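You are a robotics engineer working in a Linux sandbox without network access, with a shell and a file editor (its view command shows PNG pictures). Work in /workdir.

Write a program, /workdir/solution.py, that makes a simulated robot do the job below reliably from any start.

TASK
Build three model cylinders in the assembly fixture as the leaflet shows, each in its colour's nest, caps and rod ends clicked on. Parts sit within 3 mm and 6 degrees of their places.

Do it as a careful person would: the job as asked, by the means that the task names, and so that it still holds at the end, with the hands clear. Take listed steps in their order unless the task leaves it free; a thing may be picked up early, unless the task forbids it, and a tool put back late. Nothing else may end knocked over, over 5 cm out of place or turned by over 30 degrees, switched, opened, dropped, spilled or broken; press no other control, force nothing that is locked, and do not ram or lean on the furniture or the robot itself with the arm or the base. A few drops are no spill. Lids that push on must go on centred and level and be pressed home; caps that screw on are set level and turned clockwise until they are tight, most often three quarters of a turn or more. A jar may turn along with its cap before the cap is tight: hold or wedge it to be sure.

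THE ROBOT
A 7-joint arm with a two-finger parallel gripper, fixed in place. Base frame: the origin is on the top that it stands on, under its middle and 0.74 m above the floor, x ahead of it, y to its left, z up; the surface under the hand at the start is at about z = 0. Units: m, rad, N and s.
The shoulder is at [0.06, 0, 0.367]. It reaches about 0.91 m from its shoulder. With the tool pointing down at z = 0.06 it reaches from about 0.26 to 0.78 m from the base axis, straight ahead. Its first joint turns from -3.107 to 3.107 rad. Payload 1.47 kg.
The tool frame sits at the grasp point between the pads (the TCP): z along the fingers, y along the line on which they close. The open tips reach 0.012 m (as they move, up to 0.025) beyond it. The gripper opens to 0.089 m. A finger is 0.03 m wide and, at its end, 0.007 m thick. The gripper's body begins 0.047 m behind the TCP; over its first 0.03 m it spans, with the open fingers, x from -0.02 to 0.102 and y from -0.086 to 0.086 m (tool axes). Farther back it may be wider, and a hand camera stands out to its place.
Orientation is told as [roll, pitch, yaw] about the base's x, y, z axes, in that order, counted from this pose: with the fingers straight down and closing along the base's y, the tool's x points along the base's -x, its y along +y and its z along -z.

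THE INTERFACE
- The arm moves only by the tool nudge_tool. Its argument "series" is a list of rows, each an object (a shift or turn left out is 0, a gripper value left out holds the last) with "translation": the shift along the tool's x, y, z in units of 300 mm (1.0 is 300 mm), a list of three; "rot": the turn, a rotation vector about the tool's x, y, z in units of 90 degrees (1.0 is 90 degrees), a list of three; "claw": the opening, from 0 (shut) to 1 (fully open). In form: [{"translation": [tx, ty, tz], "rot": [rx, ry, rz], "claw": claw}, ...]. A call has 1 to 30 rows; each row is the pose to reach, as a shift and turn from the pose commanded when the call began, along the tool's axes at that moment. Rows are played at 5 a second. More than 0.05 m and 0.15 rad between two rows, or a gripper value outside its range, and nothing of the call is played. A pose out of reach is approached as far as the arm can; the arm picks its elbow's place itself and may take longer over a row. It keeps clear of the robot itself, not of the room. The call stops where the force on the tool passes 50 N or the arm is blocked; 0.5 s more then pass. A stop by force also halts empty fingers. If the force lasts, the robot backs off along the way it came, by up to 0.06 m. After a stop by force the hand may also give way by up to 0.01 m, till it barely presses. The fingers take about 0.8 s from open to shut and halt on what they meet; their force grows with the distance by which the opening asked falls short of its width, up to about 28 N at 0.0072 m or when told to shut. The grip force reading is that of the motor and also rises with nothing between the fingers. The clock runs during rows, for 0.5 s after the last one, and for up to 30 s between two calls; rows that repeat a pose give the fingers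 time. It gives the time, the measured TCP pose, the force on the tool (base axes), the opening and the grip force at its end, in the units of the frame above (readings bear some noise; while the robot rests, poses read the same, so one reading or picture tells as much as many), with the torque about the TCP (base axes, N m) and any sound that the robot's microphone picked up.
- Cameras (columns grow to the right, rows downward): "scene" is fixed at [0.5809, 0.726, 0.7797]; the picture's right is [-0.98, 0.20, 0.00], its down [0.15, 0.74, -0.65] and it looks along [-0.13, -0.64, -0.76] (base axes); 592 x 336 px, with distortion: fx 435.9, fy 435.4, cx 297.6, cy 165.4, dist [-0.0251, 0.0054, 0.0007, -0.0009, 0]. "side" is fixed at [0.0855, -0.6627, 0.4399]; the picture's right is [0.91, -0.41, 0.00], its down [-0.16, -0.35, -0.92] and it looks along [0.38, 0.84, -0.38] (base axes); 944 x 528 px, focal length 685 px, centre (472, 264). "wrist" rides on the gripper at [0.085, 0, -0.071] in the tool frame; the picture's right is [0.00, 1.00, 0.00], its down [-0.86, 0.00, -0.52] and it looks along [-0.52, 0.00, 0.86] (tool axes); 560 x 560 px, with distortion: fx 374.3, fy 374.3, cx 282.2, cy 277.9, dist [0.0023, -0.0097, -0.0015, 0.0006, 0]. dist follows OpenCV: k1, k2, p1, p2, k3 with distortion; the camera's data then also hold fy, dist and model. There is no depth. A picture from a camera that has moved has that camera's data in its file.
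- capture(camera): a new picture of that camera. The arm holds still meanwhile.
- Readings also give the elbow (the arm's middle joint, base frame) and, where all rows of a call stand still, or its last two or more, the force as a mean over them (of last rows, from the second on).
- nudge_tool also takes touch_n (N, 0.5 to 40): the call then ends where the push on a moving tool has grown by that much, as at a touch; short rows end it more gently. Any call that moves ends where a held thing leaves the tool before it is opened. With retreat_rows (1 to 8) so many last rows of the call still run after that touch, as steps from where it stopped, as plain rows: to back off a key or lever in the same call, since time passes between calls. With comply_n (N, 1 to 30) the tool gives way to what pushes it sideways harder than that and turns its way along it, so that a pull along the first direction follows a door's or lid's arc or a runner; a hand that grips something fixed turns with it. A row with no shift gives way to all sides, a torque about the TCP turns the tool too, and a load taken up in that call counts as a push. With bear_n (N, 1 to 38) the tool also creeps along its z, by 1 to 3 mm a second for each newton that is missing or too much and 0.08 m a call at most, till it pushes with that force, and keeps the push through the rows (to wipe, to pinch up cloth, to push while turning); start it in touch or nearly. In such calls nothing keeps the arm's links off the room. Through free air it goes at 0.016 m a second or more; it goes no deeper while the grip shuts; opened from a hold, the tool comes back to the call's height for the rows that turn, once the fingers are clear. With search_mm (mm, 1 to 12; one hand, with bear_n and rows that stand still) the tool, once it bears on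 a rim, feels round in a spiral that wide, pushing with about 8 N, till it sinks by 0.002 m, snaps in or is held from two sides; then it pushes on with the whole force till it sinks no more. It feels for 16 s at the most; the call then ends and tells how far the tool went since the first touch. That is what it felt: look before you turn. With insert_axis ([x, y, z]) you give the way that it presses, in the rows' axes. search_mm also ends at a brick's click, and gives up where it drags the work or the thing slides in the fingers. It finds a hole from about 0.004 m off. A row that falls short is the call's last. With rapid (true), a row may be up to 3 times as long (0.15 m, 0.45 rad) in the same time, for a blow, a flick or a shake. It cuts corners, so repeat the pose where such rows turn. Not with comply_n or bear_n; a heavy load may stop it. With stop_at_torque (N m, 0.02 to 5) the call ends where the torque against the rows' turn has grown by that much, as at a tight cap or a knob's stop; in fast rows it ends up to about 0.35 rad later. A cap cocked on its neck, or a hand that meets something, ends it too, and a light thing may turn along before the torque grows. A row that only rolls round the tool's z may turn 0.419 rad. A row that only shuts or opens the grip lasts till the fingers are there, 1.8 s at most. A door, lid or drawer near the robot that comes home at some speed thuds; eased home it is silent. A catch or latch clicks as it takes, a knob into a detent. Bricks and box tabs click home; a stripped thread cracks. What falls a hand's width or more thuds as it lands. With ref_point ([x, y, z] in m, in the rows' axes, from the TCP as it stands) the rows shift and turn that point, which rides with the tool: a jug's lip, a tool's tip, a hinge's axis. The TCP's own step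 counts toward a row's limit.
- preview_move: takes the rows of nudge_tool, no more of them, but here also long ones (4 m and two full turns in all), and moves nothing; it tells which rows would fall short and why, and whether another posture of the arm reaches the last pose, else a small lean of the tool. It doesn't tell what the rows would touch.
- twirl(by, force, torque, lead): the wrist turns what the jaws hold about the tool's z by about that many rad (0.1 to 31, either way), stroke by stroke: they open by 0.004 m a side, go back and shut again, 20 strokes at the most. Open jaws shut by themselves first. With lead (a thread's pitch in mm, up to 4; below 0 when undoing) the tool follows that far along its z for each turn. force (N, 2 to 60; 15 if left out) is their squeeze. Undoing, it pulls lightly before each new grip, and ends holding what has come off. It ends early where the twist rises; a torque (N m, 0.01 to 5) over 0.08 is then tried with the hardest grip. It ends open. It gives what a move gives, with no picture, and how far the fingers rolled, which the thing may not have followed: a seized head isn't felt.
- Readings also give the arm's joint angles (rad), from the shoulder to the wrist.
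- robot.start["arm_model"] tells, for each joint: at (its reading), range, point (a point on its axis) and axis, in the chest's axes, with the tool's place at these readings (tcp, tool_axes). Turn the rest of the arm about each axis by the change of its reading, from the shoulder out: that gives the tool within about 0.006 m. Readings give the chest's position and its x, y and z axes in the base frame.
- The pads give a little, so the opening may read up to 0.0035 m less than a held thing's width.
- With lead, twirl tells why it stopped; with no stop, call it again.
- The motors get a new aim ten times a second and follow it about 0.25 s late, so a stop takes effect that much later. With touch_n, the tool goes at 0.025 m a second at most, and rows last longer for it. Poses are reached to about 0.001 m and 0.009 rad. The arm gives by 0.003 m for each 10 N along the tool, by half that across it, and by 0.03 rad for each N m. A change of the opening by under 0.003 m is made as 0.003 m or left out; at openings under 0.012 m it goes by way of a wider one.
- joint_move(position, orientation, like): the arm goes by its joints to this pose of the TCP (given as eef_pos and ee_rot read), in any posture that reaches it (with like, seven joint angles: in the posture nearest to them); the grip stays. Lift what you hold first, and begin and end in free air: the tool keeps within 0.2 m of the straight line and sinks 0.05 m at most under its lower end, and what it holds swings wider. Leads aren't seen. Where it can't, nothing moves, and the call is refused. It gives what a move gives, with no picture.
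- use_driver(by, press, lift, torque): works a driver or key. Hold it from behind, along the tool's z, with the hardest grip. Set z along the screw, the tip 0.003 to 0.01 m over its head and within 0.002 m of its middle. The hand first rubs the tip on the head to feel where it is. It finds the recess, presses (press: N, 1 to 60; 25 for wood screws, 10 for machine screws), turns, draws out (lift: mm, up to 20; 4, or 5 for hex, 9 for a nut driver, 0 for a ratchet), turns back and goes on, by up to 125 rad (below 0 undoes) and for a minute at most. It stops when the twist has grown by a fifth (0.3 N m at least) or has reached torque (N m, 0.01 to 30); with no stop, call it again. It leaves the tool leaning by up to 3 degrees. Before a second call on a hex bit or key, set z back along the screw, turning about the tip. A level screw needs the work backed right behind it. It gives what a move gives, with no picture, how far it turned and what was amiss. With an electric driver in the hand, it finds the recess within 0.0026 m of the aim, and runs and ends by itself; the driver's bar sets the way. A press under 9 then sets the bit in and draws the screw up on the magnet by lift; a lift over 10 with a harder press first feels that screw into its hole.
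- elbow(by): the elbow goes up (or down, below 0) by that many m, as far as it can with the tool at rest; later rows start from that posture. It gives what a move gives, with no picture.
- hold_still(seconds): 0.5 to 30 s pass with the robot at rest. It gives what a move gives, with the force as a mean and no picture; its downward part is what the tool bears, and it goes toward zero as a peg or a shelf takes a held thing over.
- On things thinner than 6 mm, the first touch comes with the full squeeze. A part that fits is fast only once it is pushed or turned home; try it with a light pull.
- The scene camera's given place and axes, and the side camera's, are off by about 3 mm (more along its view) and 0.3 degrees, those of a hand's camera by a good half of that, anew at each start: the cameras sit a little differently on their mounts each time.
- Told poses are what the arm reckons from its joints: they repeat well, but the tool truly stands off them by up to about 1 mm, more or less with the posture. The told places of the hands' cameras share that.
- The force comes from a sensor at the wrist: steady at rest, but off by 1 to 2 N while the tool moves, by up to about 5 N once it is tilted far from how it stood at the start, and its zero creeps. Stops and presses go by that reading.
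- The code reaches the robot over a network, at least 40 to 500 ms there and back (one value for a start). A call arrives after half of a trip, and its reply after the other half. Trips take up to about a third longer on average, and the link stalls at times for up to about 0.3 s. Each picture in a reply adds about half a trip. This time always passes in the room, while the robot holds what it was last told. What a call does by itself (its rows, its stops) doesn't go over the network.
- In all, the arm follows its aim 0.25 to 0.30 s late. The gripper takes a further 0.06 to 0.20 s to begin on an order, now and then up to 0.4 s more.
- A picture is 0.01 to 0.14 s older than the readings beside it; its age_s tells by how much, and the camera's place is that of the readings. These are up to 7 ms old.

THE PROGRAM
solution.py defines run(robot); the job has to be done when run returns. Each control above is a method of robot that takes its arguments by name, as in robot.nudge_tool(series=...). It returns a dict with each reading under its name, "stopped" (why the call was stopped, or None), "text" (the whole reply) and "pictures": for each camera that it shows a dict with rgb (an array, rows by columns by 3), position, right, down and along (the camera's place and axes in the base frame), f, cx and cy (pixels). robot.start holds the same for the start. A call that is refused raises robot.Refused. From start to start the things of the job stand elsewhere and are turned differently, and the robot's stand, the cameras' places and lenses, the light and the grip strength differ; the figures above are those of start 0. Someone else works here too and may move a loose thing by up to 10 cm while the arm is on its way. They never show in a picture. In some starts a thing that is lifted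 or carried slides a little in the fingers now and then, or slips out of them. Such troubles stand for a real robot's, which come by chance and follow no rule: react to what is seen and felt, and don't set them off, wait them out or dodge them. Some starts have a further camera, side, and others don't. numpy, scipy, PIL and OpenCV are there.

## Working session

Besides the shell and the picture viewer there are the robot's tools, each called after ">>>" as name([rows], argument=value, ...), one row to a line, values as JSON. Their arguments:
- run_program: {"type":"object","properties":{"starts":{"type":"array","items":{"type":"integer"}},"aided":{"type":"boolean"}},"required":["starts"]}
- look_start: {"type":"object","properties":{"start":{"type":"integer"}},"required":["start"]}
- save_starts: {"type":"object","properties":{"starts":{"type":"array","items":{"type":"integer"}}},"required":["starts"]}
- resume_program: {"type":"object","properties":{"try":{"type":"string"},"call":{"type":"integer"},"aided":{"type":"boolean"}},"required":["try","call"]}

Start 0 reads:
clock: 0.0
eef_pos: [0.4282, 0.319, 0.3148]
ee_rot: [0.0, 0.0, 0.0]
ft_force: [0.0, 0.0, 0.0]
ft_torque: [0.0, 0.0, 0.0]
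gripper_width: 0.0888
grasp_force: 0.1
joint angles: [0.599, 0.072, 0.119, 1.993, -0.009, 1.077, -2.421]
elbow: [0.1171, 0.046, 0.6559]
chest position: [0.0001, 0.0001, 0.367]
chest axes: [[1.0, 0.0, 0.0], [0.0, 1.0, 0.0], [0.0, 0.0, 1.0]]
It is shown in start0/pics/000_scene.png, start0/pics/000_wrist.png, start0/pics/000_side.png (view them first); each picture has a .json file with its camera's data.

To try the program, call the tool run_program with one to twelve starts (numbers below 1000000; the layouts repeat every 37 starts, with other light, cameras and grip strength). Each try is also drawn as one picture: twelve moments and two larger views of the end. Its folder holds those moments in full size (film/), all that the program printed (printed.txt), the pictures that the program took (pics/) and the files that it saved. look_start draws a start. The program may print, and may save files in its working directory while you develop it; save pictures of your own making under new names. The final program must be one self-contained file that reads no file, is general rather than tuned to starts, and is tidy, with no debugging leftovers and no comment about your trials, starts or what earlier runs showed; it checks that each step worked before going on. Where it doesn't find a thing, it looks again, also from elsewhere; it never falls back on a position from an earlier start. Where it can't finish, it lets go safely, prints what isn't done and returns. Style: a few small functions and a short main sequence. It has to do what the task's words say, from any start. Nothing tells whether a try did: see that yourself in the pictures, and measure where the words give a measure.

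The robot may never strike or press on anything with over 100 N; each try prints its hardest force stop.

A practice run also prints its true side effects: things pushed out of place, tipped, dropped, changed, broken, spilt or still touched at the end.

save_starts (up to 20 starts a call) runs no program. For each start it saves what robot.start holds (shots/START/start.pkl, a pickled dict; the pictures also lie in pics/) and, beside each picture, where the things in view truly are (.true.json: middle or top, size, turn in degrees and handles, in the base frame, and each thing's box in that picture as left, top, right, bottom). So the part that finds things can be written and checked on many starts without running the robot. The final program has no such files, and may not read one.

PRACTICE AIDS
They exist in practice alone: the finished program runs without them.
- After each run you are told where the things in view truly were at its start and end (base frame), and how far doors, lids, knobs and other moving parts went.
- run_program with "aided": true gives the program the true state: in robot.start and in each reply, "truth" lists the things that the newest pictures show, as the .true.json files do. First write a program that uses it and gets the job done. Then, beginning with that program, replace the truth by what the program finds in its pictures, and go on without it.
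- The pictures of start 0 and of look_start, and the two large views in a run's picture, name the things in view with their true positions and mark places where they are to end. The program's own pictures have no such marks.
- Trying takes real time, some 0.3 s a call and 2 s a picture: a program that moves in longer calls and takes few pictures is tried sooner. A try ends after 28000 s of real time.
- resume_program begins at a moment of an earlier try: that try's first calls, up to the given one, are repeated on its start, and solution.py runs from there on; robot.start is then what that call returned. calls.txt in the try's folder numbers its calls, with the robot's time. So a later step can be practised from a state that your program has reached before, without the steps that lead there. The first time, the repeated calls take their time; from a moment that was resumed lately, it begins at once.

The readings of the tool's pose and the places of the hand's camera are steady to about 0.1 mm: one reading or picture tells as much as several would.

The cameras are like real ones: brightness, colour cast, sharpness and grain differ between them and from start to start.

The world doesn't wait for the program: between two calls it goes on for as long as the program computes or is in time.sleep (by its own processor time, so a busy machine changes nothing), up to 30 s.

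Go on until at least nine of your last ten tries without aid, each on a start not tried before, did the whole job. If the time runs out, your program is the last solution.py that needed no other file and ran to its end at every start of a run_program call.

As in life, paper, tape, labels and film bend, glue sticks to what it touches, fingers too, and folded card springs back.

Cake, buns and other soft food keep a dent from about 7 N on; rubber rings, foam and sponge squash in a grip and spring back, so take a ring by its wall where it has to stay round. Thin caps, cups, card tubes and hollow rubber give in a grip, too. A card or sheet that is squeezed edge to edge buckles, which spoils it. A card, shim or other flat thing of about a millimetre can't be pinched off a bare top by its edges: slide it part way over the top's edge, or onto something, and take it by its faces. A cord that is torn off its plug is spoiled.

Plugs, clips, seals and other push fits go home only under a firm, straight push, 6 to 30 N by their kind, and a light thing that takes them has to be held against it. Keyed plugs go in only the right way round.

```bash
cd /workdir; ls -laR . | head -50; cat start0/pics/*.json; nproc; free -g; python3 -c "import cv2, scipy, numpy; print(cv2.__version__, scipy.__version__, numpy.__version__)"
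```

```text
.:
total 16
drwxr-xr-x  4 agent agent 4096 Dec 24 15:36 .
drwxr-xr-x 22 root  root  4096 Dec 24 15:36 ..
drwxr-xr-x  2 agent agent 4096 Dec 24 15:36 pics
drwxr-xr-x  3 agent agent 4096 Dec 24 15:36 start0

./pics:
total 8
drwxr-xr-x 2 agent agent 4096 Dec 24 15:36 .
drwxr-xr-x 4 agent agent 4096 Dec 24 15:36 ..

./start0:
total 12
drwxr-xr-x 3 agent agent 4096 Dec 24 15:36 .
drwxr-xr-x 4 agent agent 4096 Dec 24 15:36 ..
drwxr-xr-x 2 agent agent 4096 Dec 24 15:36 pics

./start0/pics:
total 1316
drwxr-xr-x 2 agent agent   4096 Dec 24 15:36 .
drwxr-xr-x 3 agent agent   4096 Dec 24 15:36 ..
-rw-r--r-- 1 agent agent    276 Jan  1  1970 000_scene.json
-rw-r--r-- 1 agent agent 327835 Jan  1  1970 000_scene.png
-rw-r--r-- 1 agent agent    197 Jan  1  1970 000_side.json
-rw-r--r-- 1 agent agent 591400 Jan  1  1970 000_side.png
-rw-r--r-- 1 agent agent    269 Jan  1  1970 000_wrist.json
-rw-r--r-- 1 agent agent 397363 Jan  1  1970 000_wrist.png
{"position": [0.5809, 0.726, 0.7797], "right": [-0.9792, 0.2027, 0.0], "down": [0.1537, 0.7428, -0.6516], "along": [-0.1321, -0.6381, -0.7585], "f": 435.9, "cx": 297.6, "cy": 165.4, "fy": 435.4, "dist": [-0.0251, 0.0054, 0.0007, -0.0009, 0], "model": "radial", "age_s": 0.096}{"position": [0.0855, -0.6627, 0.4399], "right": [0.911, -0.4125, 0.0], "down": [-0.1581, -0.3491, -0.9236], "along": [0.381, 0.8414, -0.3833], "f": 684.9, "cx": 472.0, "cy": 264.0, "age_s": 0.098}{"position": [0.3433, 0.3194, 0.3855], "right": [0.0, 1.0, -0.0012], "down": [0.857, 0.0006, 0.5153], "along": [0.5153, -0.001, -0.857], "f": 374.3, "cx": 282.2, "cy": 277.9, "fy": 374.3, "dist": [0.0023, -0.0097, -0.0015, 0.0006, 0], "model": "radial", "age_s": 0.111}2
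               total        used        free      shared  buff/cache   available
Mem:               3           0           3           0           0           3
Swap:              0           0           0
4.12.0 1.16.1 2.3.5
```

View /workdir/start0/pics/000_scene.png

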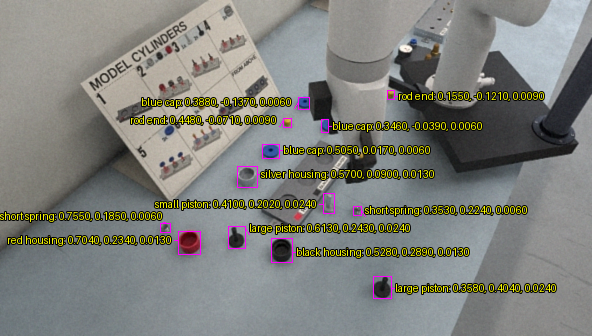

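View /workdir/start0/pics/000_wrist.png

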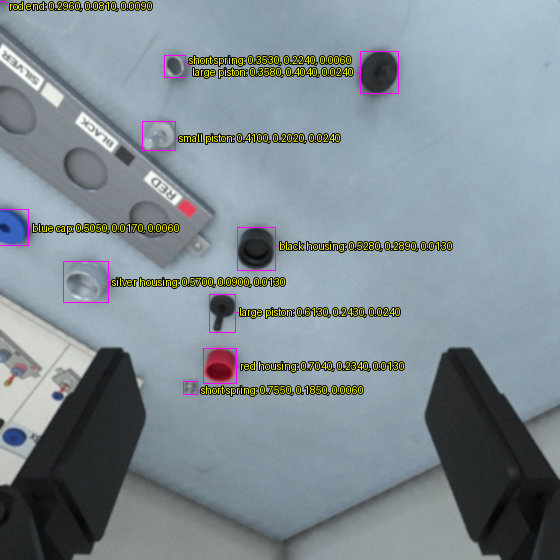

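View /workdir/start0/pics/000_side.png

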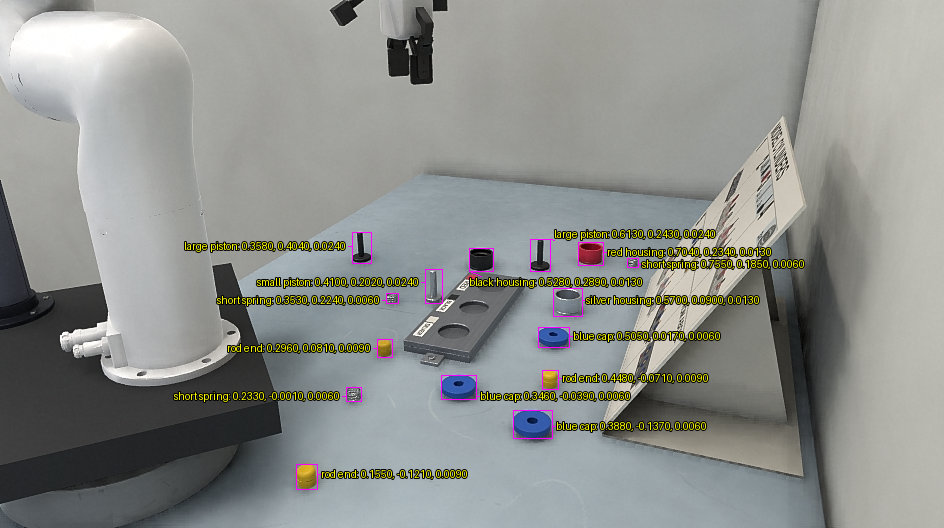

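>>> save_starts(starts=[0,1,2,3,4,5,6,7,8,9,10,11,12,13,14,15,16,17,18,19])

```text
shots/0: start.pkl, pics/000_scene.true.json, pics/000_wrist.true.json, pics/000_side.true.json
shots/1: start.pkl, pics/000_scene.true.json, pics/000_wrist.true.json, pics/000_side.true.json
shots/2: start.pkl, pics/000_scene.true.json, pics/000_wrist.true.json, pics/000_side.true.json
shots/3: start.pkl, pics/000_scene.true.json, pics/000_wrist.true.json, pics/000_side.true.json
shots/4: start.pkl, pics/000_scene.true.json, pics/000_wrist.true.json, pics/000_side.true.json
shots/5: start.pkl, pics/000_scene.true.json, pics/000_wrist.true.json, pics/000_side.true.json
shots/6: start.pkl, pics/000_scene.true.json, pics/000_wrist.true.json, pics/000_side.true.json
shots/7: start.pkl, pics/000_scene.true.json, pics/000_wrist.true.json, pics/000_side.true.json
shots/8: start.pkl, pics/000_scene.true.json, pics/000_wrist.true.json, pics/000_side.true.json
shots/9: start.pkl, pics/000_scene.true.json, pics/000_wrist.true.json, pics/000_side.true.json
shots/10: start.pkl, pics/000_scene.true.json, pics/000_wrist.true.json, pics/000_side.true.json
shots/11: start.pkl, pics/000_scene.true.json, pics/000_wrist.true.json, pics/000_side.true.json
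shots/12: start.pkl, pics/000_scene.true.json, pics/000_wrist.true.json, pics/000_side.true.json
shots/13: start.pkl, pics/000_scene.true.json, pics/000_wrist.true.json, pics/000_side.true.json
shots/14: start.pkl, pics/000_scene.true.json, pics/000_wrist.true.json, pics/000_side.true.json
shots/15: start.pkl, pics/000_scene.true.json, pics/000_wrist.true.json, pics/000_side.true.json
shots/16: start.pkl, pics/000_scene.true.json, pics/000_wrist.true.json, pics/000_side.true.json
shots/17: start.pkl, pics/000_scene.true.json, pics/000_wrist.true.json, pics/000_side.true.json
shots/18: start.pkl, pics/000_scene.true.json, pics/000_wrist.true.json, pics/000_side.true.json
shots/19: start.pkl, pics/000_scene.true.json, pics/000_wrist.true.json, pics/000_side.true.json
```

```bash
cd /workdir; ls -R shots | head -40; cat shots/0/pics/*scene.true.json; pip list 2>/dev/null
```

```text
shots:
0
1
10
11
12
13
14
15
16
17
18
19
2
3
4
5
6
7
8
9

shots/0:
pics
start.pkl

shots/0/pics:
000_scene.json
000_scene.png
000_scene.true.json
000_side.json
000_side.png
000_side.true.json
000_wrist.json
000_wrist.png
000_wrist.true.json

shots/1:
pics
start.pkl
{"time_s": 0.0, "things": [{"name": "red housing", "centre": [0.704, 0.234, 0.013], "size": [0.04, 0.04, 0.025], "yaw": -140.0, "tilt": 0, "foot_top_z": [0.0, 0.025], "box": [178, 231, 200, 254]}, {"name": "large piston", "centre": [0.358, 0.404, 0.024], "size": [0.033, 0.033, 0.048], "yaw": -178.0, "tilt": 0, "foot_top_z": [0.0, 0.048], "box": [373, 276, 391, 298]}, {"name": "short spring", "centre": [0.233, -0.001, 0.006], "size": [0.017, 0.016, 0.011], "yaw": -58.0, "tilt": 0, "foot_top_z": [0.0, 0.011]}, {"name": "black housing", "centre": [0.528, 0.289, 0.013], "size": [0.04, 0.04, 0.025], "yaw": -172.0, "tilt": 0, "foot_top_z":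 [0.0, 0.025], "box": [271, 238, 292, 262]}, {"name": "small piston", "centre": [0.41, 0.202, 0.024], "size": [0.025, 0.025, 0.048], "yaw": 101.0, "tilt": 0, "foot_top_z": [0.0, 0.048], "box": [323, 193, 334, 213]}, {"name": "short spring", "centre": [0.755, 0.185, 0.006], "size": [0.017, 0.016, 0.011], "yaw": -48.0, "tilt": 0, "foot_top_z": [0.0, 0.011], "box": [160, 223, 170, 232]}, {"name": "silver housing", "centre": [0.57, 0.09, 0.013], "size": [0.04, 0.04, 0.025], "yaw": -150.0, "tilt": 0, "foot_top_z": [0.0, 0.025], "box": [237, 166, 257, 187]}, {"name": "large piston", "centre": [0.613, 0.243, 0.024], "size": [0.033, 0.033, 0.048], "yaw": 103.0, "tilt": 0, "foot_top_z": [0.0, 0.048], "box": [228, 226, 245, 248]}, {"name": "short spring", "centre": [0.353, 0.224, 0.006], "size": [0.017, 0.016, 0.011], "yaw": -114.0, "tilt": 0, "foot_top_z": [0.0, 0.011], "box": [353, 206, 361, 215]}, {"name": "blue cap", "centre": [0.505, 0.017, 0.006], "size": [0.04, 0.04, 0.011], "yaw": -101.0, "tilt": 0, "foot_top_z": [0.0, 0.011], "box": [262, 144, 279, 158]}, {"name": "rod end", "centre": [0.155, -0.121, 0.009], "size": [0.018, 0.018, 0.017], "yaw": -47.0, "tilt": 0, "foot_top_z": [0.0, 0.017], "box": [387, 90, 394, 99]}, {"name": "blue cap", "centre": [0.346, -0.039, 0.006], "size": [0.04, 0.04, 0.011], "yaw": 166.0, "tilt": 0, "foot_top_z": [0.0, 0.011], "box": [321, 119, 328, 132]}, {"name": "rod end", "centre": [0.448, -0.071, 0.009], "size": [0.018, 0.018, 0.017], "yaw": 144.0, "tilt": 0, "foot_top_z": [0.0, 0.017], "box": [283, 118, 291, 127]}, {"name": "blue cap", "centre": [0.388, -0.137, 0.006], "size": [0.04, 0.04, 0.011], "yaw": -88.0, "tilt": 0, "foot_top_z": [0.0, 0.011], "box": [298, 97, 309, 109]}, {"name": "rod end", "centre": [0.296, 0.081, 0.009], "size": [0.018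, 0.018, 0.017], "yaw": 173.0, "tilt": 0, "foot_top_z": [0.0, 0.017]}]}
```

View /workdir/pics/m_scene.png

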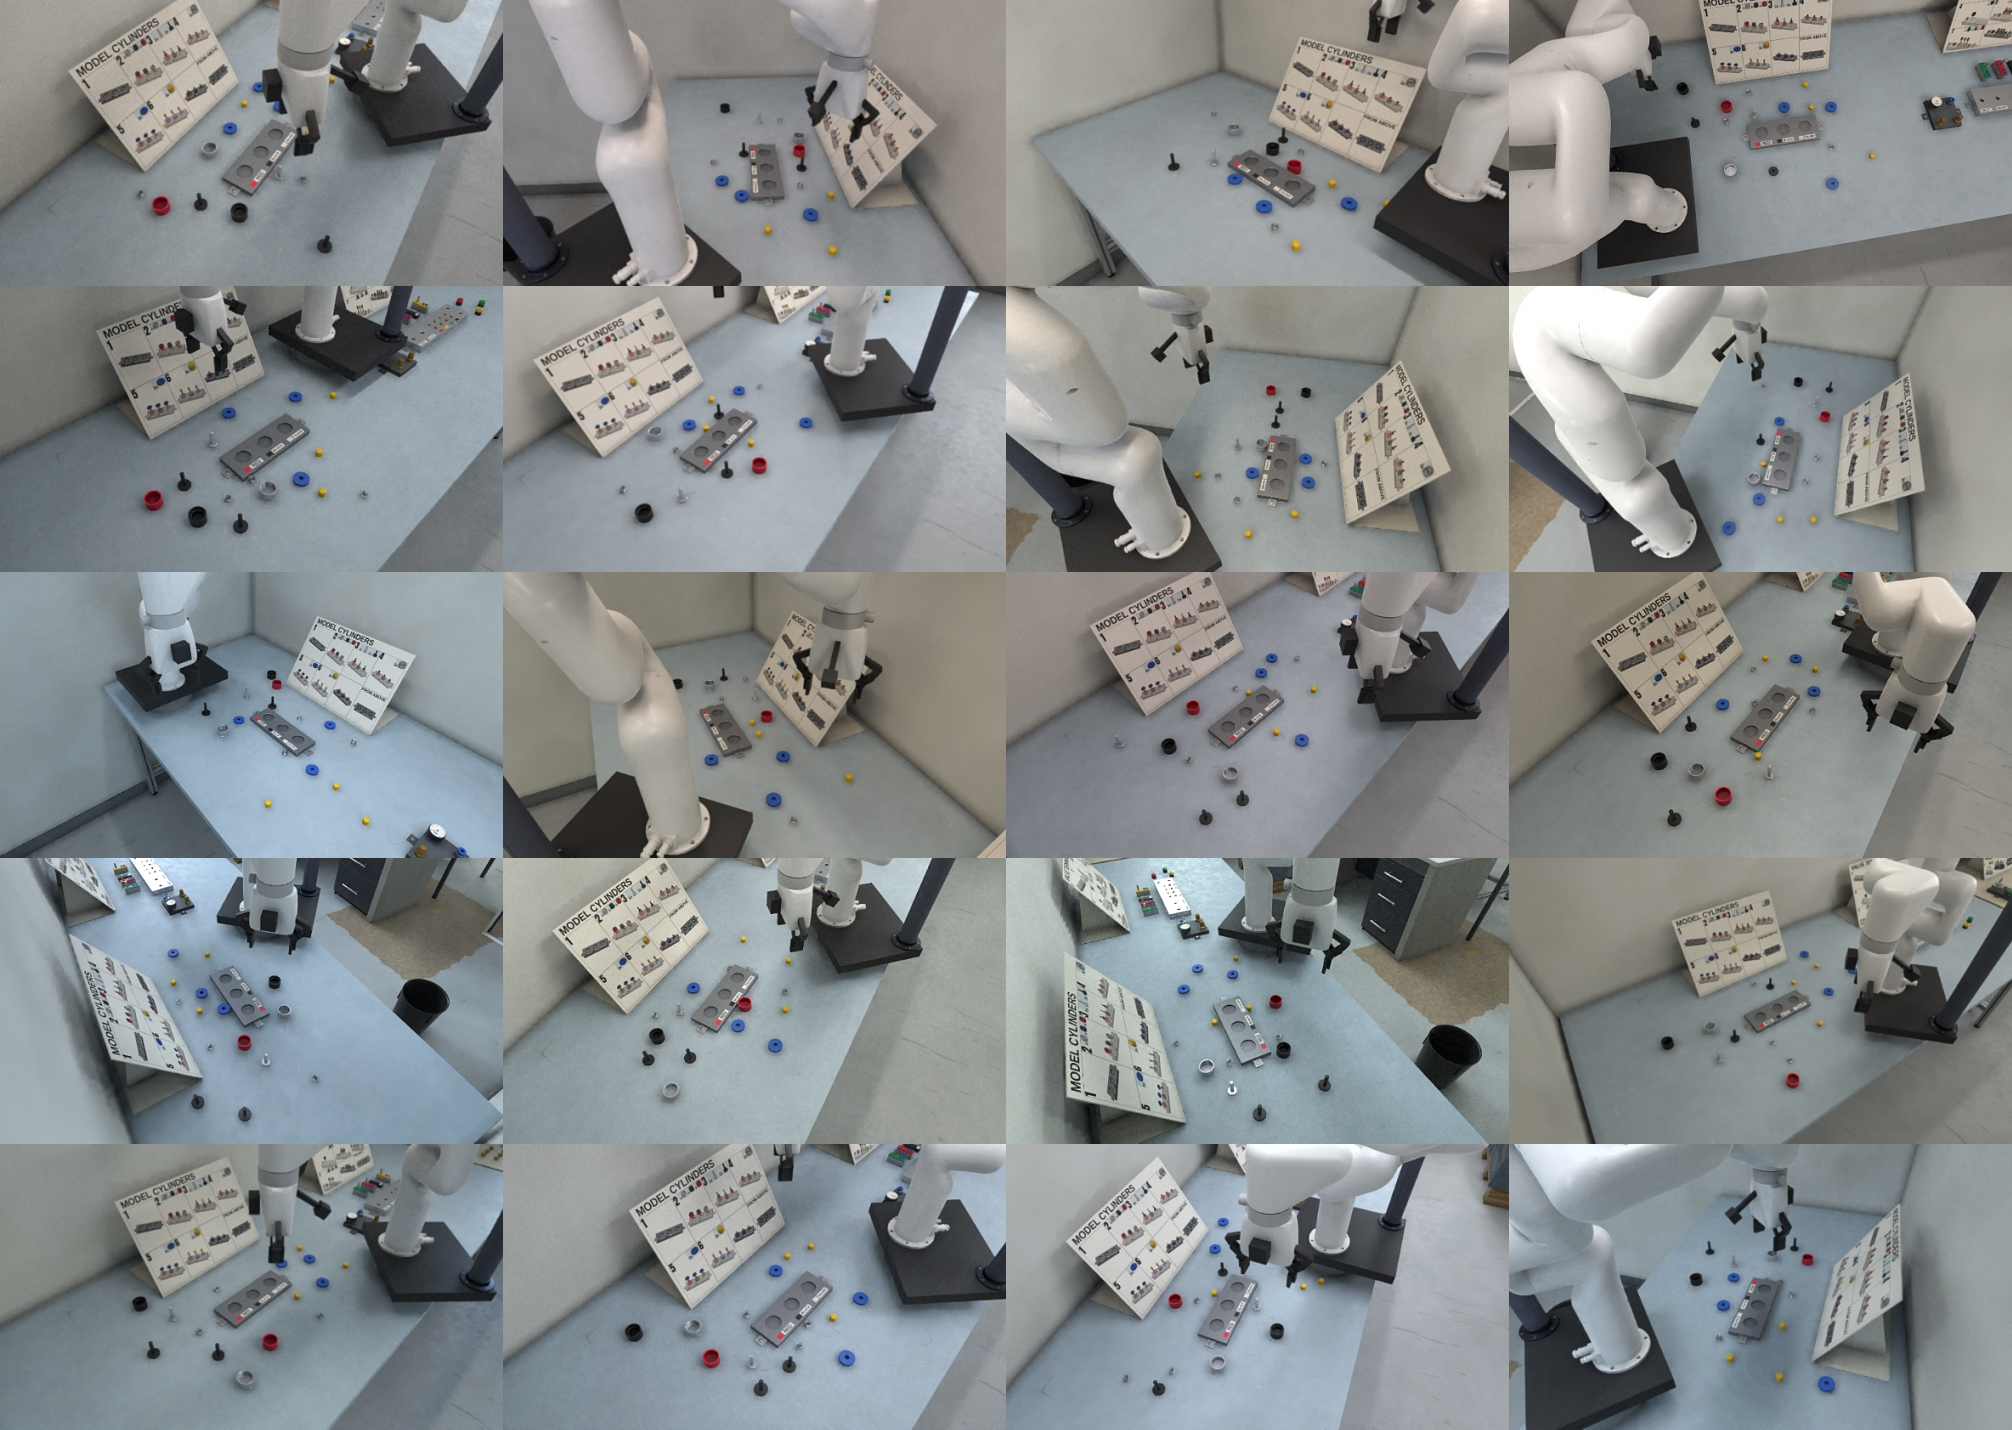

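```bash
cd /workdir; python3 -c "
import json,pickle,numpy as np
for i in range(20):
    d=pickle.load(open(f'shots/{i}/start.pkl','rb'))
    T={}
    for c in ('scene','wrist','side'):
        for t in json.load(open(f'shots/{i}/pics/000_{c}.true.json'))['things']:
            T[(t['name'],tuple(t['centre']))]=t
    P=np.array([k[1] for k in T])
    D=np.linalg.norm(P[:,None,:2]-P[None,:,:2],axis=2)+np.eye(len(P))
    r=np.hypot(P[:,0],P[:,1])
    print(i,len(T),d['eef_pos'],d['ee_rot'],'r',r.min().round(3),r.max().round(3),'x',P[:,0].min(),P[:,0].max(),'y',P[:,1].min(),P[:,1].max(),'mind',D.min().round(3),'z',min(t['foot_top_z'][0] for t in T.values()),max(t['tilt'] for t in T.values()), d['chest position'],d['joint angles'])
    print('   ',sorted(set((k[0],tuple(t['size'])) for k,t in T.items()))) if i<3 else None
"

```

```text
0 15 [0.4282, 0.319, 0.3148] [0.0, 0.0, 0.0] r 0.197 0.777 x 0.155 0.755 y -0.137 0.404 mind 0.061 z 0.0 0 [0.0001, 0.0001, 0.367] [0.599, 0.072, 0.119, 1.993, -0.009, 1.077, -2.421]
    [('black housing', (0.04, 0.04, 0.025)), ('blue cap', (0.04, 0.04, 0.011)), ('large piston', (0.033, 0.033, 0.048)), ('red housing', (0.04, 0.04, 0.025)), ('rod end', (0.018, 0.018, 0.017)), ('short spring', (0.017, 0.016, 0.011)), ('silver housing', (0.04, 0.04, 0.025)), ('small piston', (0.025, 0.025, 0.048))]
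1 16 [0.4679, -0.1115, 0.2562] [0.0, 0.0, 0.0] r 0.31 0.788 x 0.304 0.731 y -0.21 0.452 mind 0.074 z 0.0 0 [0.0001, -0.0001, 0.3672] [-0.59, -0.066, 0.319, 2.328, 0.028, 0.878, 2.854]
    [('black housing', (0.04, 0.04, 0.025)), ('blue cap', (0.04, 0.04, 0.011)), ('large piston', (0.033, 0.033, 0.048)), ('leaflet', (0.42, 0.193, 0.265)), ('red housing', (0.04, 0.04, 0.025)), ('rod end', (0.018, 0.018, 0.017)), ('short spring', (0.017, 0.016, 0.011)), ('silver housing', (0.04, 0.04, 0.025)), ('small piston', (0.025, 0.025, 0.048))]
2 16 [0.3612, -0.1521, 0.3418] [0.002, 0.0, -0.004] r 0.18 0.834 x 0.168 0.832 y -0.136 0.336 mind 0.068 z 0.0 0 [-0.0, -0.0001, 0.3671] [-1.056, -0.536, 0.503, 2.431, 0.269, 1.203, 2.433]
    [('black housing', (0.04, 0.04, 0.025)), ('blue cap', (0.04, 0.04, 0.011)), ('large piston', (0.033, 0.033, 0.048)), ('leaflet', (0.42, 0.193, 0.265)), ('red housing', (0.04, 0.04, 0.025)), ('rod end', (0.018, 0.018, 0.017)), ('short spring', (0.017, 0.016, 0.011)), ('silver housing', (0.04, 0.04, 0.025)), ('small piston', (0.025, 0.025, 0.048))]
3 15 [0.0931, 0.3435, 0.2873] [-0.002, 0.0, 0.0] r 0.275 0.734 x 0.12 0.729 y 0.014 0.437 mind 0.053 z 0.0 0 [-0.0, -0.0001, 0.3668] [1.358, -0.379, 0.11, 2.532, 0.047, 0.988, -1.707]
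4 16 [0.5289, 0.071, 0.2635] [0.0, 0.0, 0.0] r 0.24 0.77 x 0.166 0.758 y -0.136 0.447 mind 0.054 z 0.0 0 [-0.0001, 0.0, 0.367] [-1.157, 0.443, 1.421, 2.101, -0.517, 1.033, -2.611]
5 16 [0.4262, -0.1805, 0.3024] [0.0, 0.0, 0.0] r 0.256 0.792 x 0.213 0.733 y -0.054 0.386 mind 0.055 z 0.0 0 [-0.0001, -0.0, 0.3671] [-0.773, -0.183, 0.302, 2.304, 0.065, 1.016, 2.632]
6 15 [0.314, 0.3081, 0.266] [-0.002, 0.0, 0.003] r 0.25 0.806 x 0.212 0.751 y -0.1 0.383 mind 0.06 z 0.0 0 [0.0, -0.0001, 0.3669] [0.77, -0.155, 0.11, 2.395, 0.019, 0.902, -2.279]
7 15 [0.4515, 0.2852, 0.2867] [0.0, -0.001, 0.001] r 0.201 0.89 x 0.198 0.843 y -0.141 0.455 mind 0.069 z 0.0 0 [-0.0, 0.0001, 0.367] [0.34, 0.094, 0.297, 2.054, -0.033, 0.998, -2.489]
8 15 [0.4442, -0.1308, 0.3413] [0.0, 0.0, 0.002] r 0.208 0.865 x 0.16 0.853 y -0.019 0.43 mind 0.08 z 0.0 0 [-0.0001, 0.0001, 0.3669] [-1.861, -0.897, 1.161, 2.168, 0.803, 1.477, 2.145]
9 16 [0.3341, -0.2336, 0.3047] [0.0, 0.0, 0.002] r 0.291 0.795 x 0.1 0.782 y -0.311 0.371 mind 0.055 z 0.0 0 [-0.0, 0.0001, 0.3671] [-0.88, -0.349, 0.162, 2.454, 0.063, 1.033, 2.381]
10 15 [0.2727, 0.3149, 0.3404] [0.0, 0.002, 0.002] r 0.295 0.898 x 0.293 0.871 y -0.121 0.45 mind 0.051 z 0.0 0 [0.0, 0.0001, 0.3671] [0.822, -0.311, 0.14, 2.316, 0.047, 1.136, -2.208]
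11 15 [0.5197, 0.1217, 0.2421] [0.0, 0.0, -0.002] r 0.27 0.865 x 0.181 0.832 y -0.382 -0.109 mind 0.064 z 0.0 0 [0.0, 0.0, 0.367] [-1.038, 0.651, 1.457, 2.101, -0.745, 1.091, -2.347]
12 16 [0.445, 0.1311, 0.2844] [0.0, 0.0, 0.0] r 0.284 0.779 x 0.249 0.766 y -0.262 0.303 mind 0.073 z 0.0 0 [-0.0001, -0.0, 0.367] [1.773, -0.691, -1.271, 2.293, -0.714, 1.194, -2.248]
13 15 [0.3106, 0.2257, 0.2831] [0.0, 0.0, 0.0] r 0.253 0.794 x 0.242 0.721 y -0.061 0.426 mind 0.069 z 0.0 0 [0.0001, 0.0001, 0.367] [0.764, -0.401, -0.03, 2.566, -0.014, 0.977, -2.398]
14 15 [0.4694, 0.2547, 0.3067] [0.0, 0.0, 0.0] r 0.181 0.737 x 0.175 0.697 y -0.155 0.37 mind 0.053 z 0.0 0 [0.0, -0.0002, 0.3671] [0.272, 0.063, 0.29, 2.028, -0.021, 1.052, -2.569]
15 15 [0.2124, 0.3311, 0.3369] [0.0, 0.0, 0.0] r 0.23 0.851 x 0.165 0.774 y -0.226 0.41 mind 0.066 z 0.0 0 [-0.0, -0.0002, 0.3671] [1.005, -0.365, 0.12, 2.372, 0.047, 1.131, -2.044]
16 15 [0.466, 0.2605, 0.2952] [0.0, 0.0, 0.0] r 0.206 0.852 x 0.206 0.837 y -0.111 0.414 mind 0.065 z 0.0 0 [0.0003, -0.0001, 0.367] [0.236, 0.079, 0.344, 2.047, -0.031, 1.021, -2.548]
17 16 [0.4276, -0.0093, 0.3333] [0.0, 0.0, 0.0] r 0.261 0.84 x 0.215 0.811 y -0.066 0.384 mind 0.059 z 0.0 0 [-0.0, -0.0, 0.367] [1.307, -0.859, -1.042, 2.316, -0.724, 1.407, -2.534]
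18 15 [0.4589, -0.0625, 0.3452] [0.0, 0.0, 0.0] r 0.151 0.756 x 0.003 0.656 y -0.4 0.011 mind 0.055 z 0.0 0 [-0.0, -0.0002, 0.367] [-1.691, -0.916, 1.145, 2.164, 0.81, 1.501, 2.307]
19 16 [0.4616, 0.0326, 0.2595] [0.005, 0.002, 0.0] r 0.291 0.757 x 0.287 0.71 y -0.256 0.397 mind 0.069 z 0.0 0 [0.0001, -0.0001, 0.367] [1.513, -0.627, -1.319, 2.346, -0.689, 1.089, -2.527]
```

View /workdir/pics/m_wrist.png

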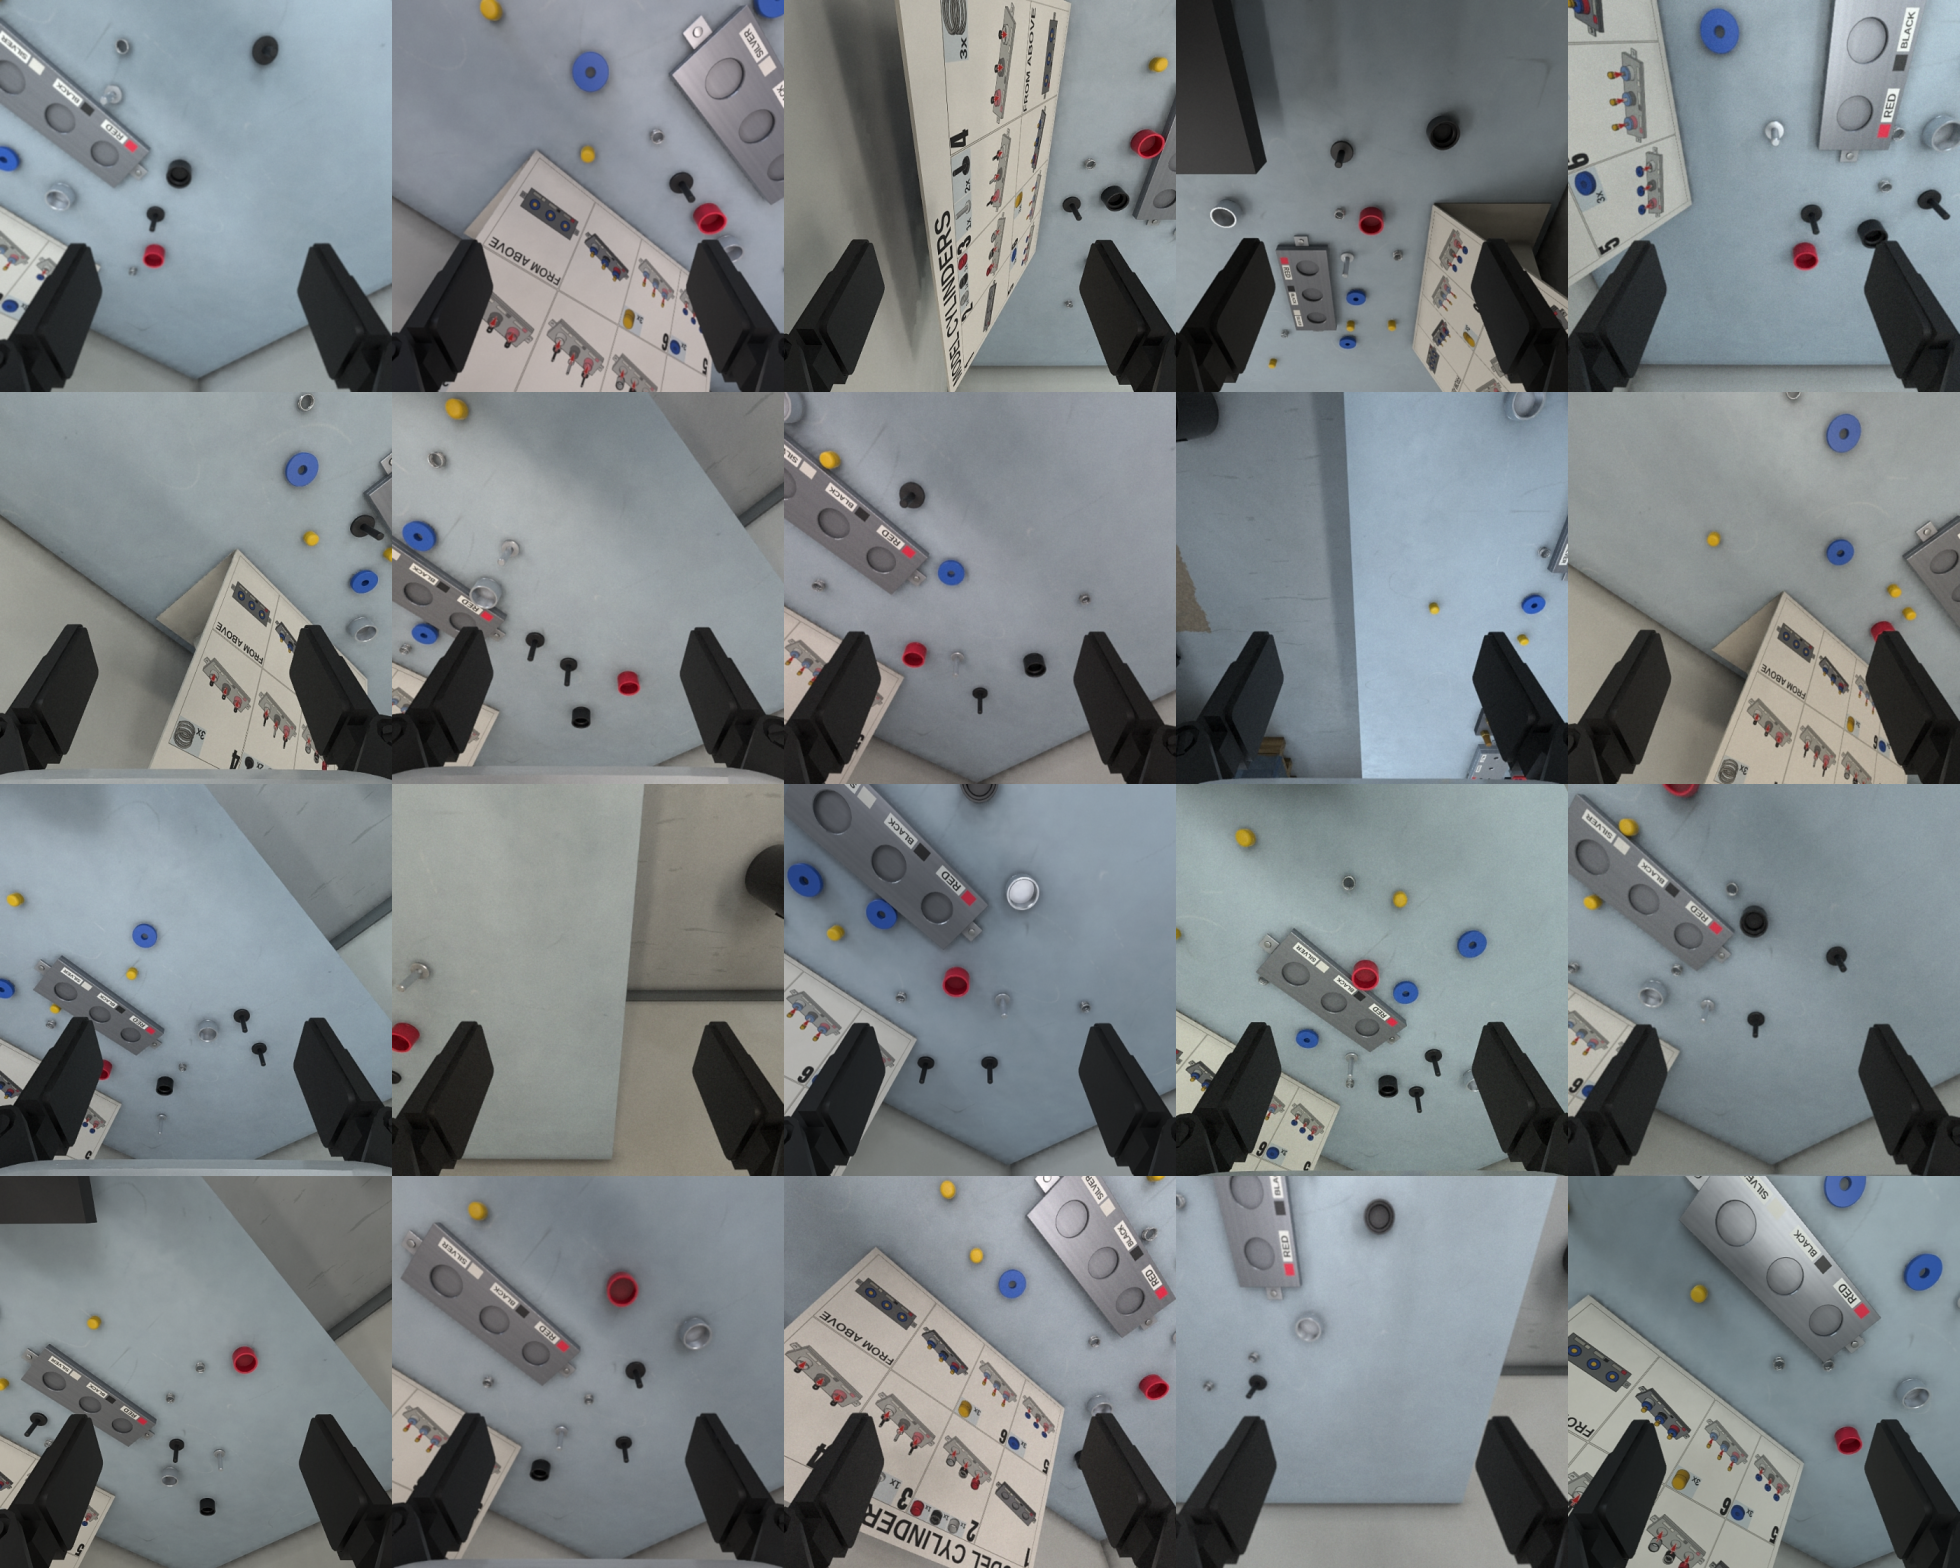

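```bash
cd /workdir; cat > tr.py <<'E'
import json,pickle,numpy as np
def things(i):
    T={}
    for c in ('scene','wrist','side'):
        try:
            for t in json.load(open(f'shots/{i}/pics/000_{c}.true.json'))['things']:
                T[(t['name'],tuple(t['centre']))]=t
        except FileNotFoundError: pass
    return list(T.values())
E
python3 -c "
from tr import *
for i in range(20):
    T=things(i)
    L=[t for t in T if t['name']=='leaflet']
    T=[t for t in T if t['name']!='leaflet']
    r=[(round(float(np.hypot(t['centre'][0]-0.06,t['centre'][1])),3),t['name']) for t in T]
    r.sort()
    print(i,len(T),r[:2],r[-3:],[(l['centre'],l['yaw']) for l in L])
print([t for t in things(1) if t['name']=='leaflet'])
"
python3 -c "
import cv2
a=cv2.imread('shots/17/pics/000_wrist.png');b=cv2.imread('shots/2/pics/000_wrist.png')
cv2.imwrite('pics/l.png',cv2.resize(cv2.rotate(a,cv2.ROTATE_180),None,fx=2.5,fy=2.5,interpolation=cv2.INTER_CUBIC))"
```

```text
0 15 [(0.154, 'rod end'), (0.173, 'short spring')] [(0.604, 'large piston'), (0.685, 'red housing'), (0.719, 'short spring')] []
1 15 [(0.251, 'rod end'), (0.295, 'blue cap')] [(0.68, 'small piston'), (0.712, 'short spring'), (0.74, 'black housing')] [([0.722, -0.093, 0.133], -133.0)]
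2 15 [(0.127, 'rod end'), (0.219, 'blue cap')] [(0.637, 'silver housing'), (0.702, 'large piston'), (0.774, 'short spring')] [([0.45, -0.136, 0.133], 180.0)]
3 15 [(0.221, 'silver housing'), (0.313, 'large piston')] [(0.633, 'rod end'), (0.64, 'blue cap'), (0.674, 'rod end')] []
4 15 [(0.204, 'rod end'), (0.217, 'blue cap')] [(0.671, 'large piston'), (0.692, 'black housing'), (0.711, 'red housing')] [([0.45, -0.136, 0.133], -180.0)]
5 15 [(0.209, 'blue cap'), (0.263, 'short spring')] [(0.632, 'small piston'), (0.725, 'black housing'), (0.737, 'short spring')] [([0.716, -0.036, 0.133], -135.0)]
6 15 [(0.194, 'rod end'), (0.207, 'short spring')] [(0.606, 'large piston'), (0.696, 'red housing'), (0.75, 'black housing')] []
7 15 [(0.142, 'blue cap'), (0.261, 'blue cap')] [(0.718, 'small piston'), (0.789, 'black housing'), (0.833, 'large piston')] []
8 15 [(0.153, 'large piston'), (0.274, 'silver housing')] [(0.691, 'short spring'), (0.692, 'rod end'), (0.806, 'rod end')] []
9 16 [(0.241, 'blue cap'), (0.256, 'short spring')] [(0.696, 'black housing'), (0.736, 'large piston'), (0.736, 'short spring')] []
10 15 [(0.235, 'rod end'), (0.296, 'short spring')] [(0.71, 'black housing'), (0.714, 'large piston'), (0.84, 'small piston')] []
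11 15 [(0.231, 'rod end'), (0.268, 'blue cap')] [(0.699, 'silver housing'), (0.769, 'black housing'), (0.808, 'large piston')] []
12 15 [(0.233, 'rod end'), (0.293, 'black housing')] [(0.642, 'short spring'), (0.706, 'large piston'), (0.72, 'large piston')] [([0.621, -0.204, 0.133], -135.0)]
13 15 [(0.197, 'rod end'), (0.303, 'short spring')] [(0.678, 'black housing'), (0.733, 'large piston'), (0.744, 'silver housing')] []
14 15 [(0.124, 'rod end'), (0.201, 'blue cap')] [(0.623, 'small piston'), (0.628, 'large piston'), (0.68, 'large piston')] []
15 15 [(0.191, 'blue cap'), (0.197, 'blue cap')] [(0.648, 'small piston'), (0.65, 'silver housing'), (0.797, 'black housing')] []
16 15 [(0.147, 'rod end'), (0.243, 'blue cap')] [(0.707, 'small piston'), (0.779, 'large piston'), (0.793, 'black housing')] []
17 15 [(0.214, 'blue cap'), (0.266, 'rod end')] [(0.634, 'red housing'), (0.639, 'silver housing'), (0.783, 'black housing')] [([0.599, -0.066, 0.133], -133.0)]
18 15 [(0.092, 'rod end'), (0.138, 'rod end')] [(0.601, 'short spring'), (0.653, 'large piston'), (0.704, 'short spring')] []
19 15 [(0.231, 'short spring'), (0.239, 'rod end')] [(0.601, 'silver housing'), (0.666, 'red housing'), (0.701, 'large piston')] [([0.682, -0.112, 0.133], -137.0)]
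[{'name': 'leaflet', 'centre': [0.722, -0.093, 0.133], 'size': [0.42, 0.193, 0.265], 'yaw': -133.0, 'tilt': 0, 'foot_top_z': [0.0, 0.265], 'box': [575, 0, 892, 293]}]
```

View /workdir/pics/l.png

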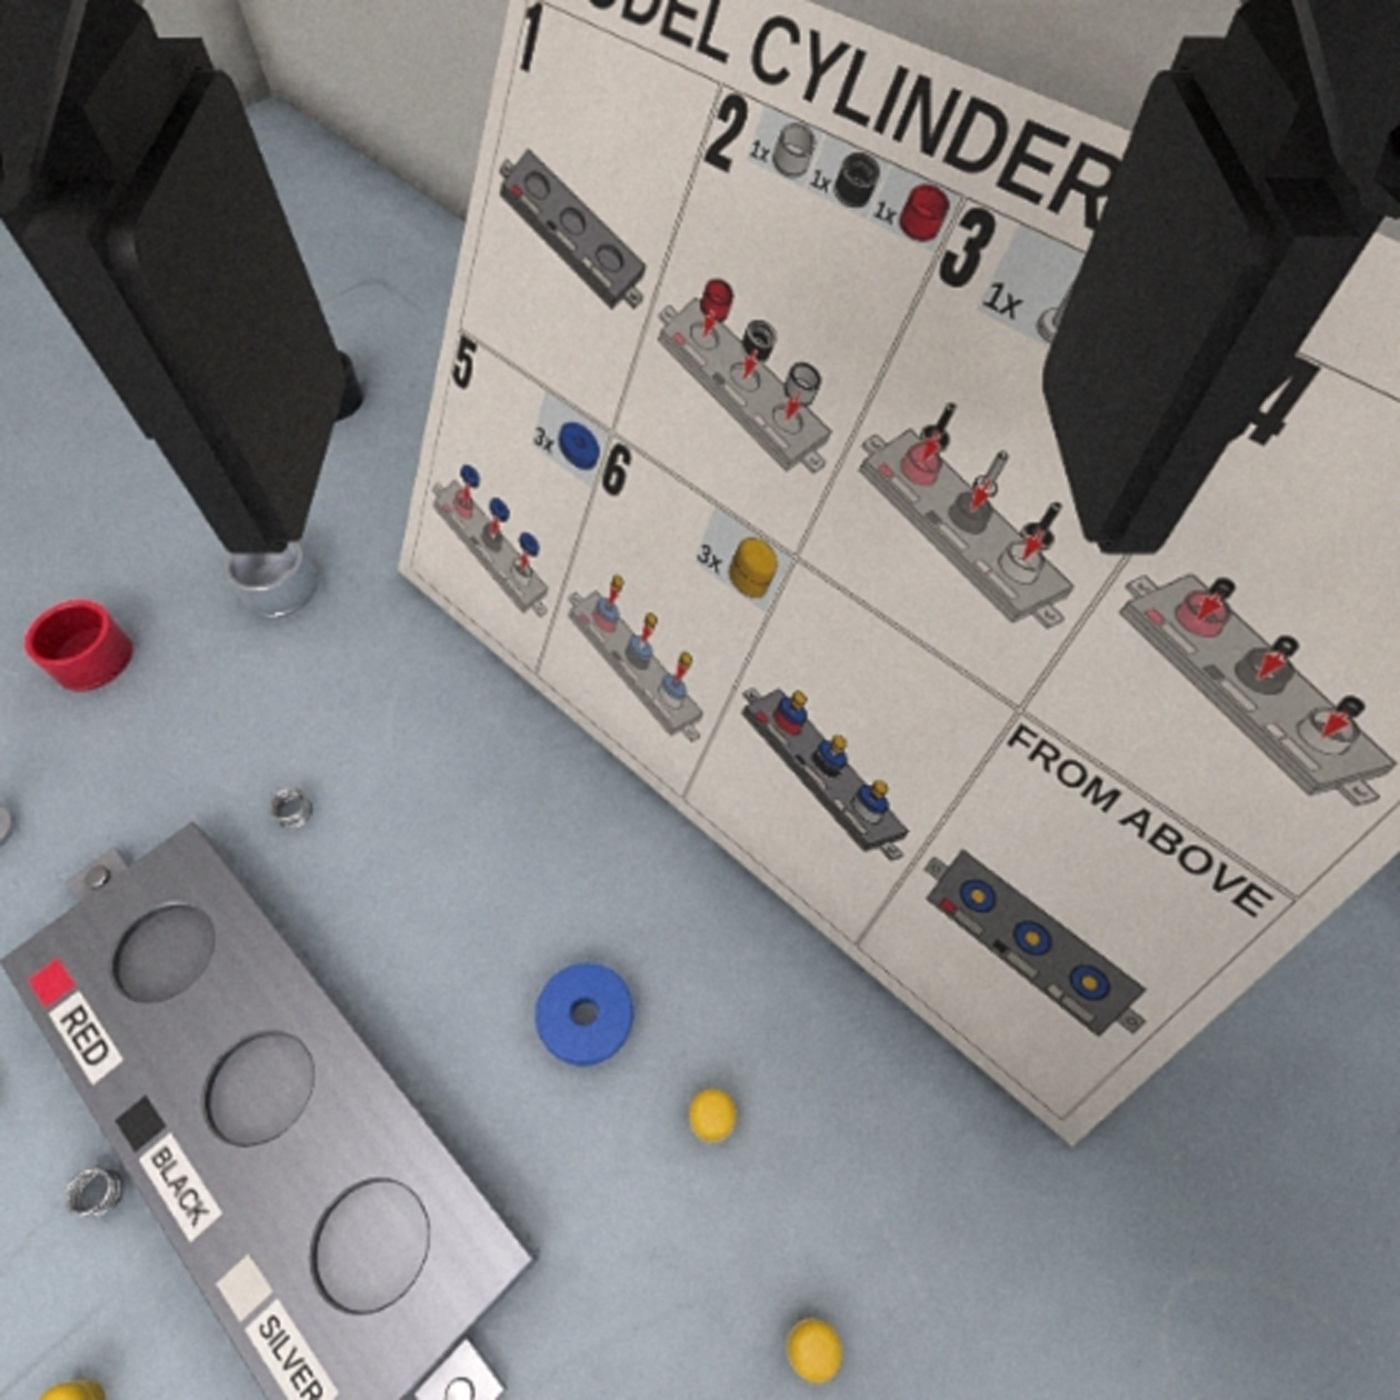

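>>> look_start(start=10)

```text
clock: 0.0
eef_pos: [0.2727, 0.3149, 0.3404]
ee_rot: [0.0, 0.002, 0.002]
ft_force: [0.0, 0.0, 0.0]
ft_torque: [0.0, 0.0, 0.0]
gripper_width: 0.0889
grasp_force: 0.1
joint angles: [0.822, -0.311, 0.14, 2.316, 0.047, 1.136, -2.208]
elbow: [0.027, -0.0239, 0.6619]
chest position: [0.0, 0.0001, 0.3671]
chest axes: [[1.0, 0.0002, 0.0], [-0.0002, 1.0, 0.0], [0.0, 0.0, 1.0]]
pictures: runs/002_start10/pics/000_scene.png, runs/002_start10/pics/000_wrist.png, runs/002_start10/pics/000_side.png
```

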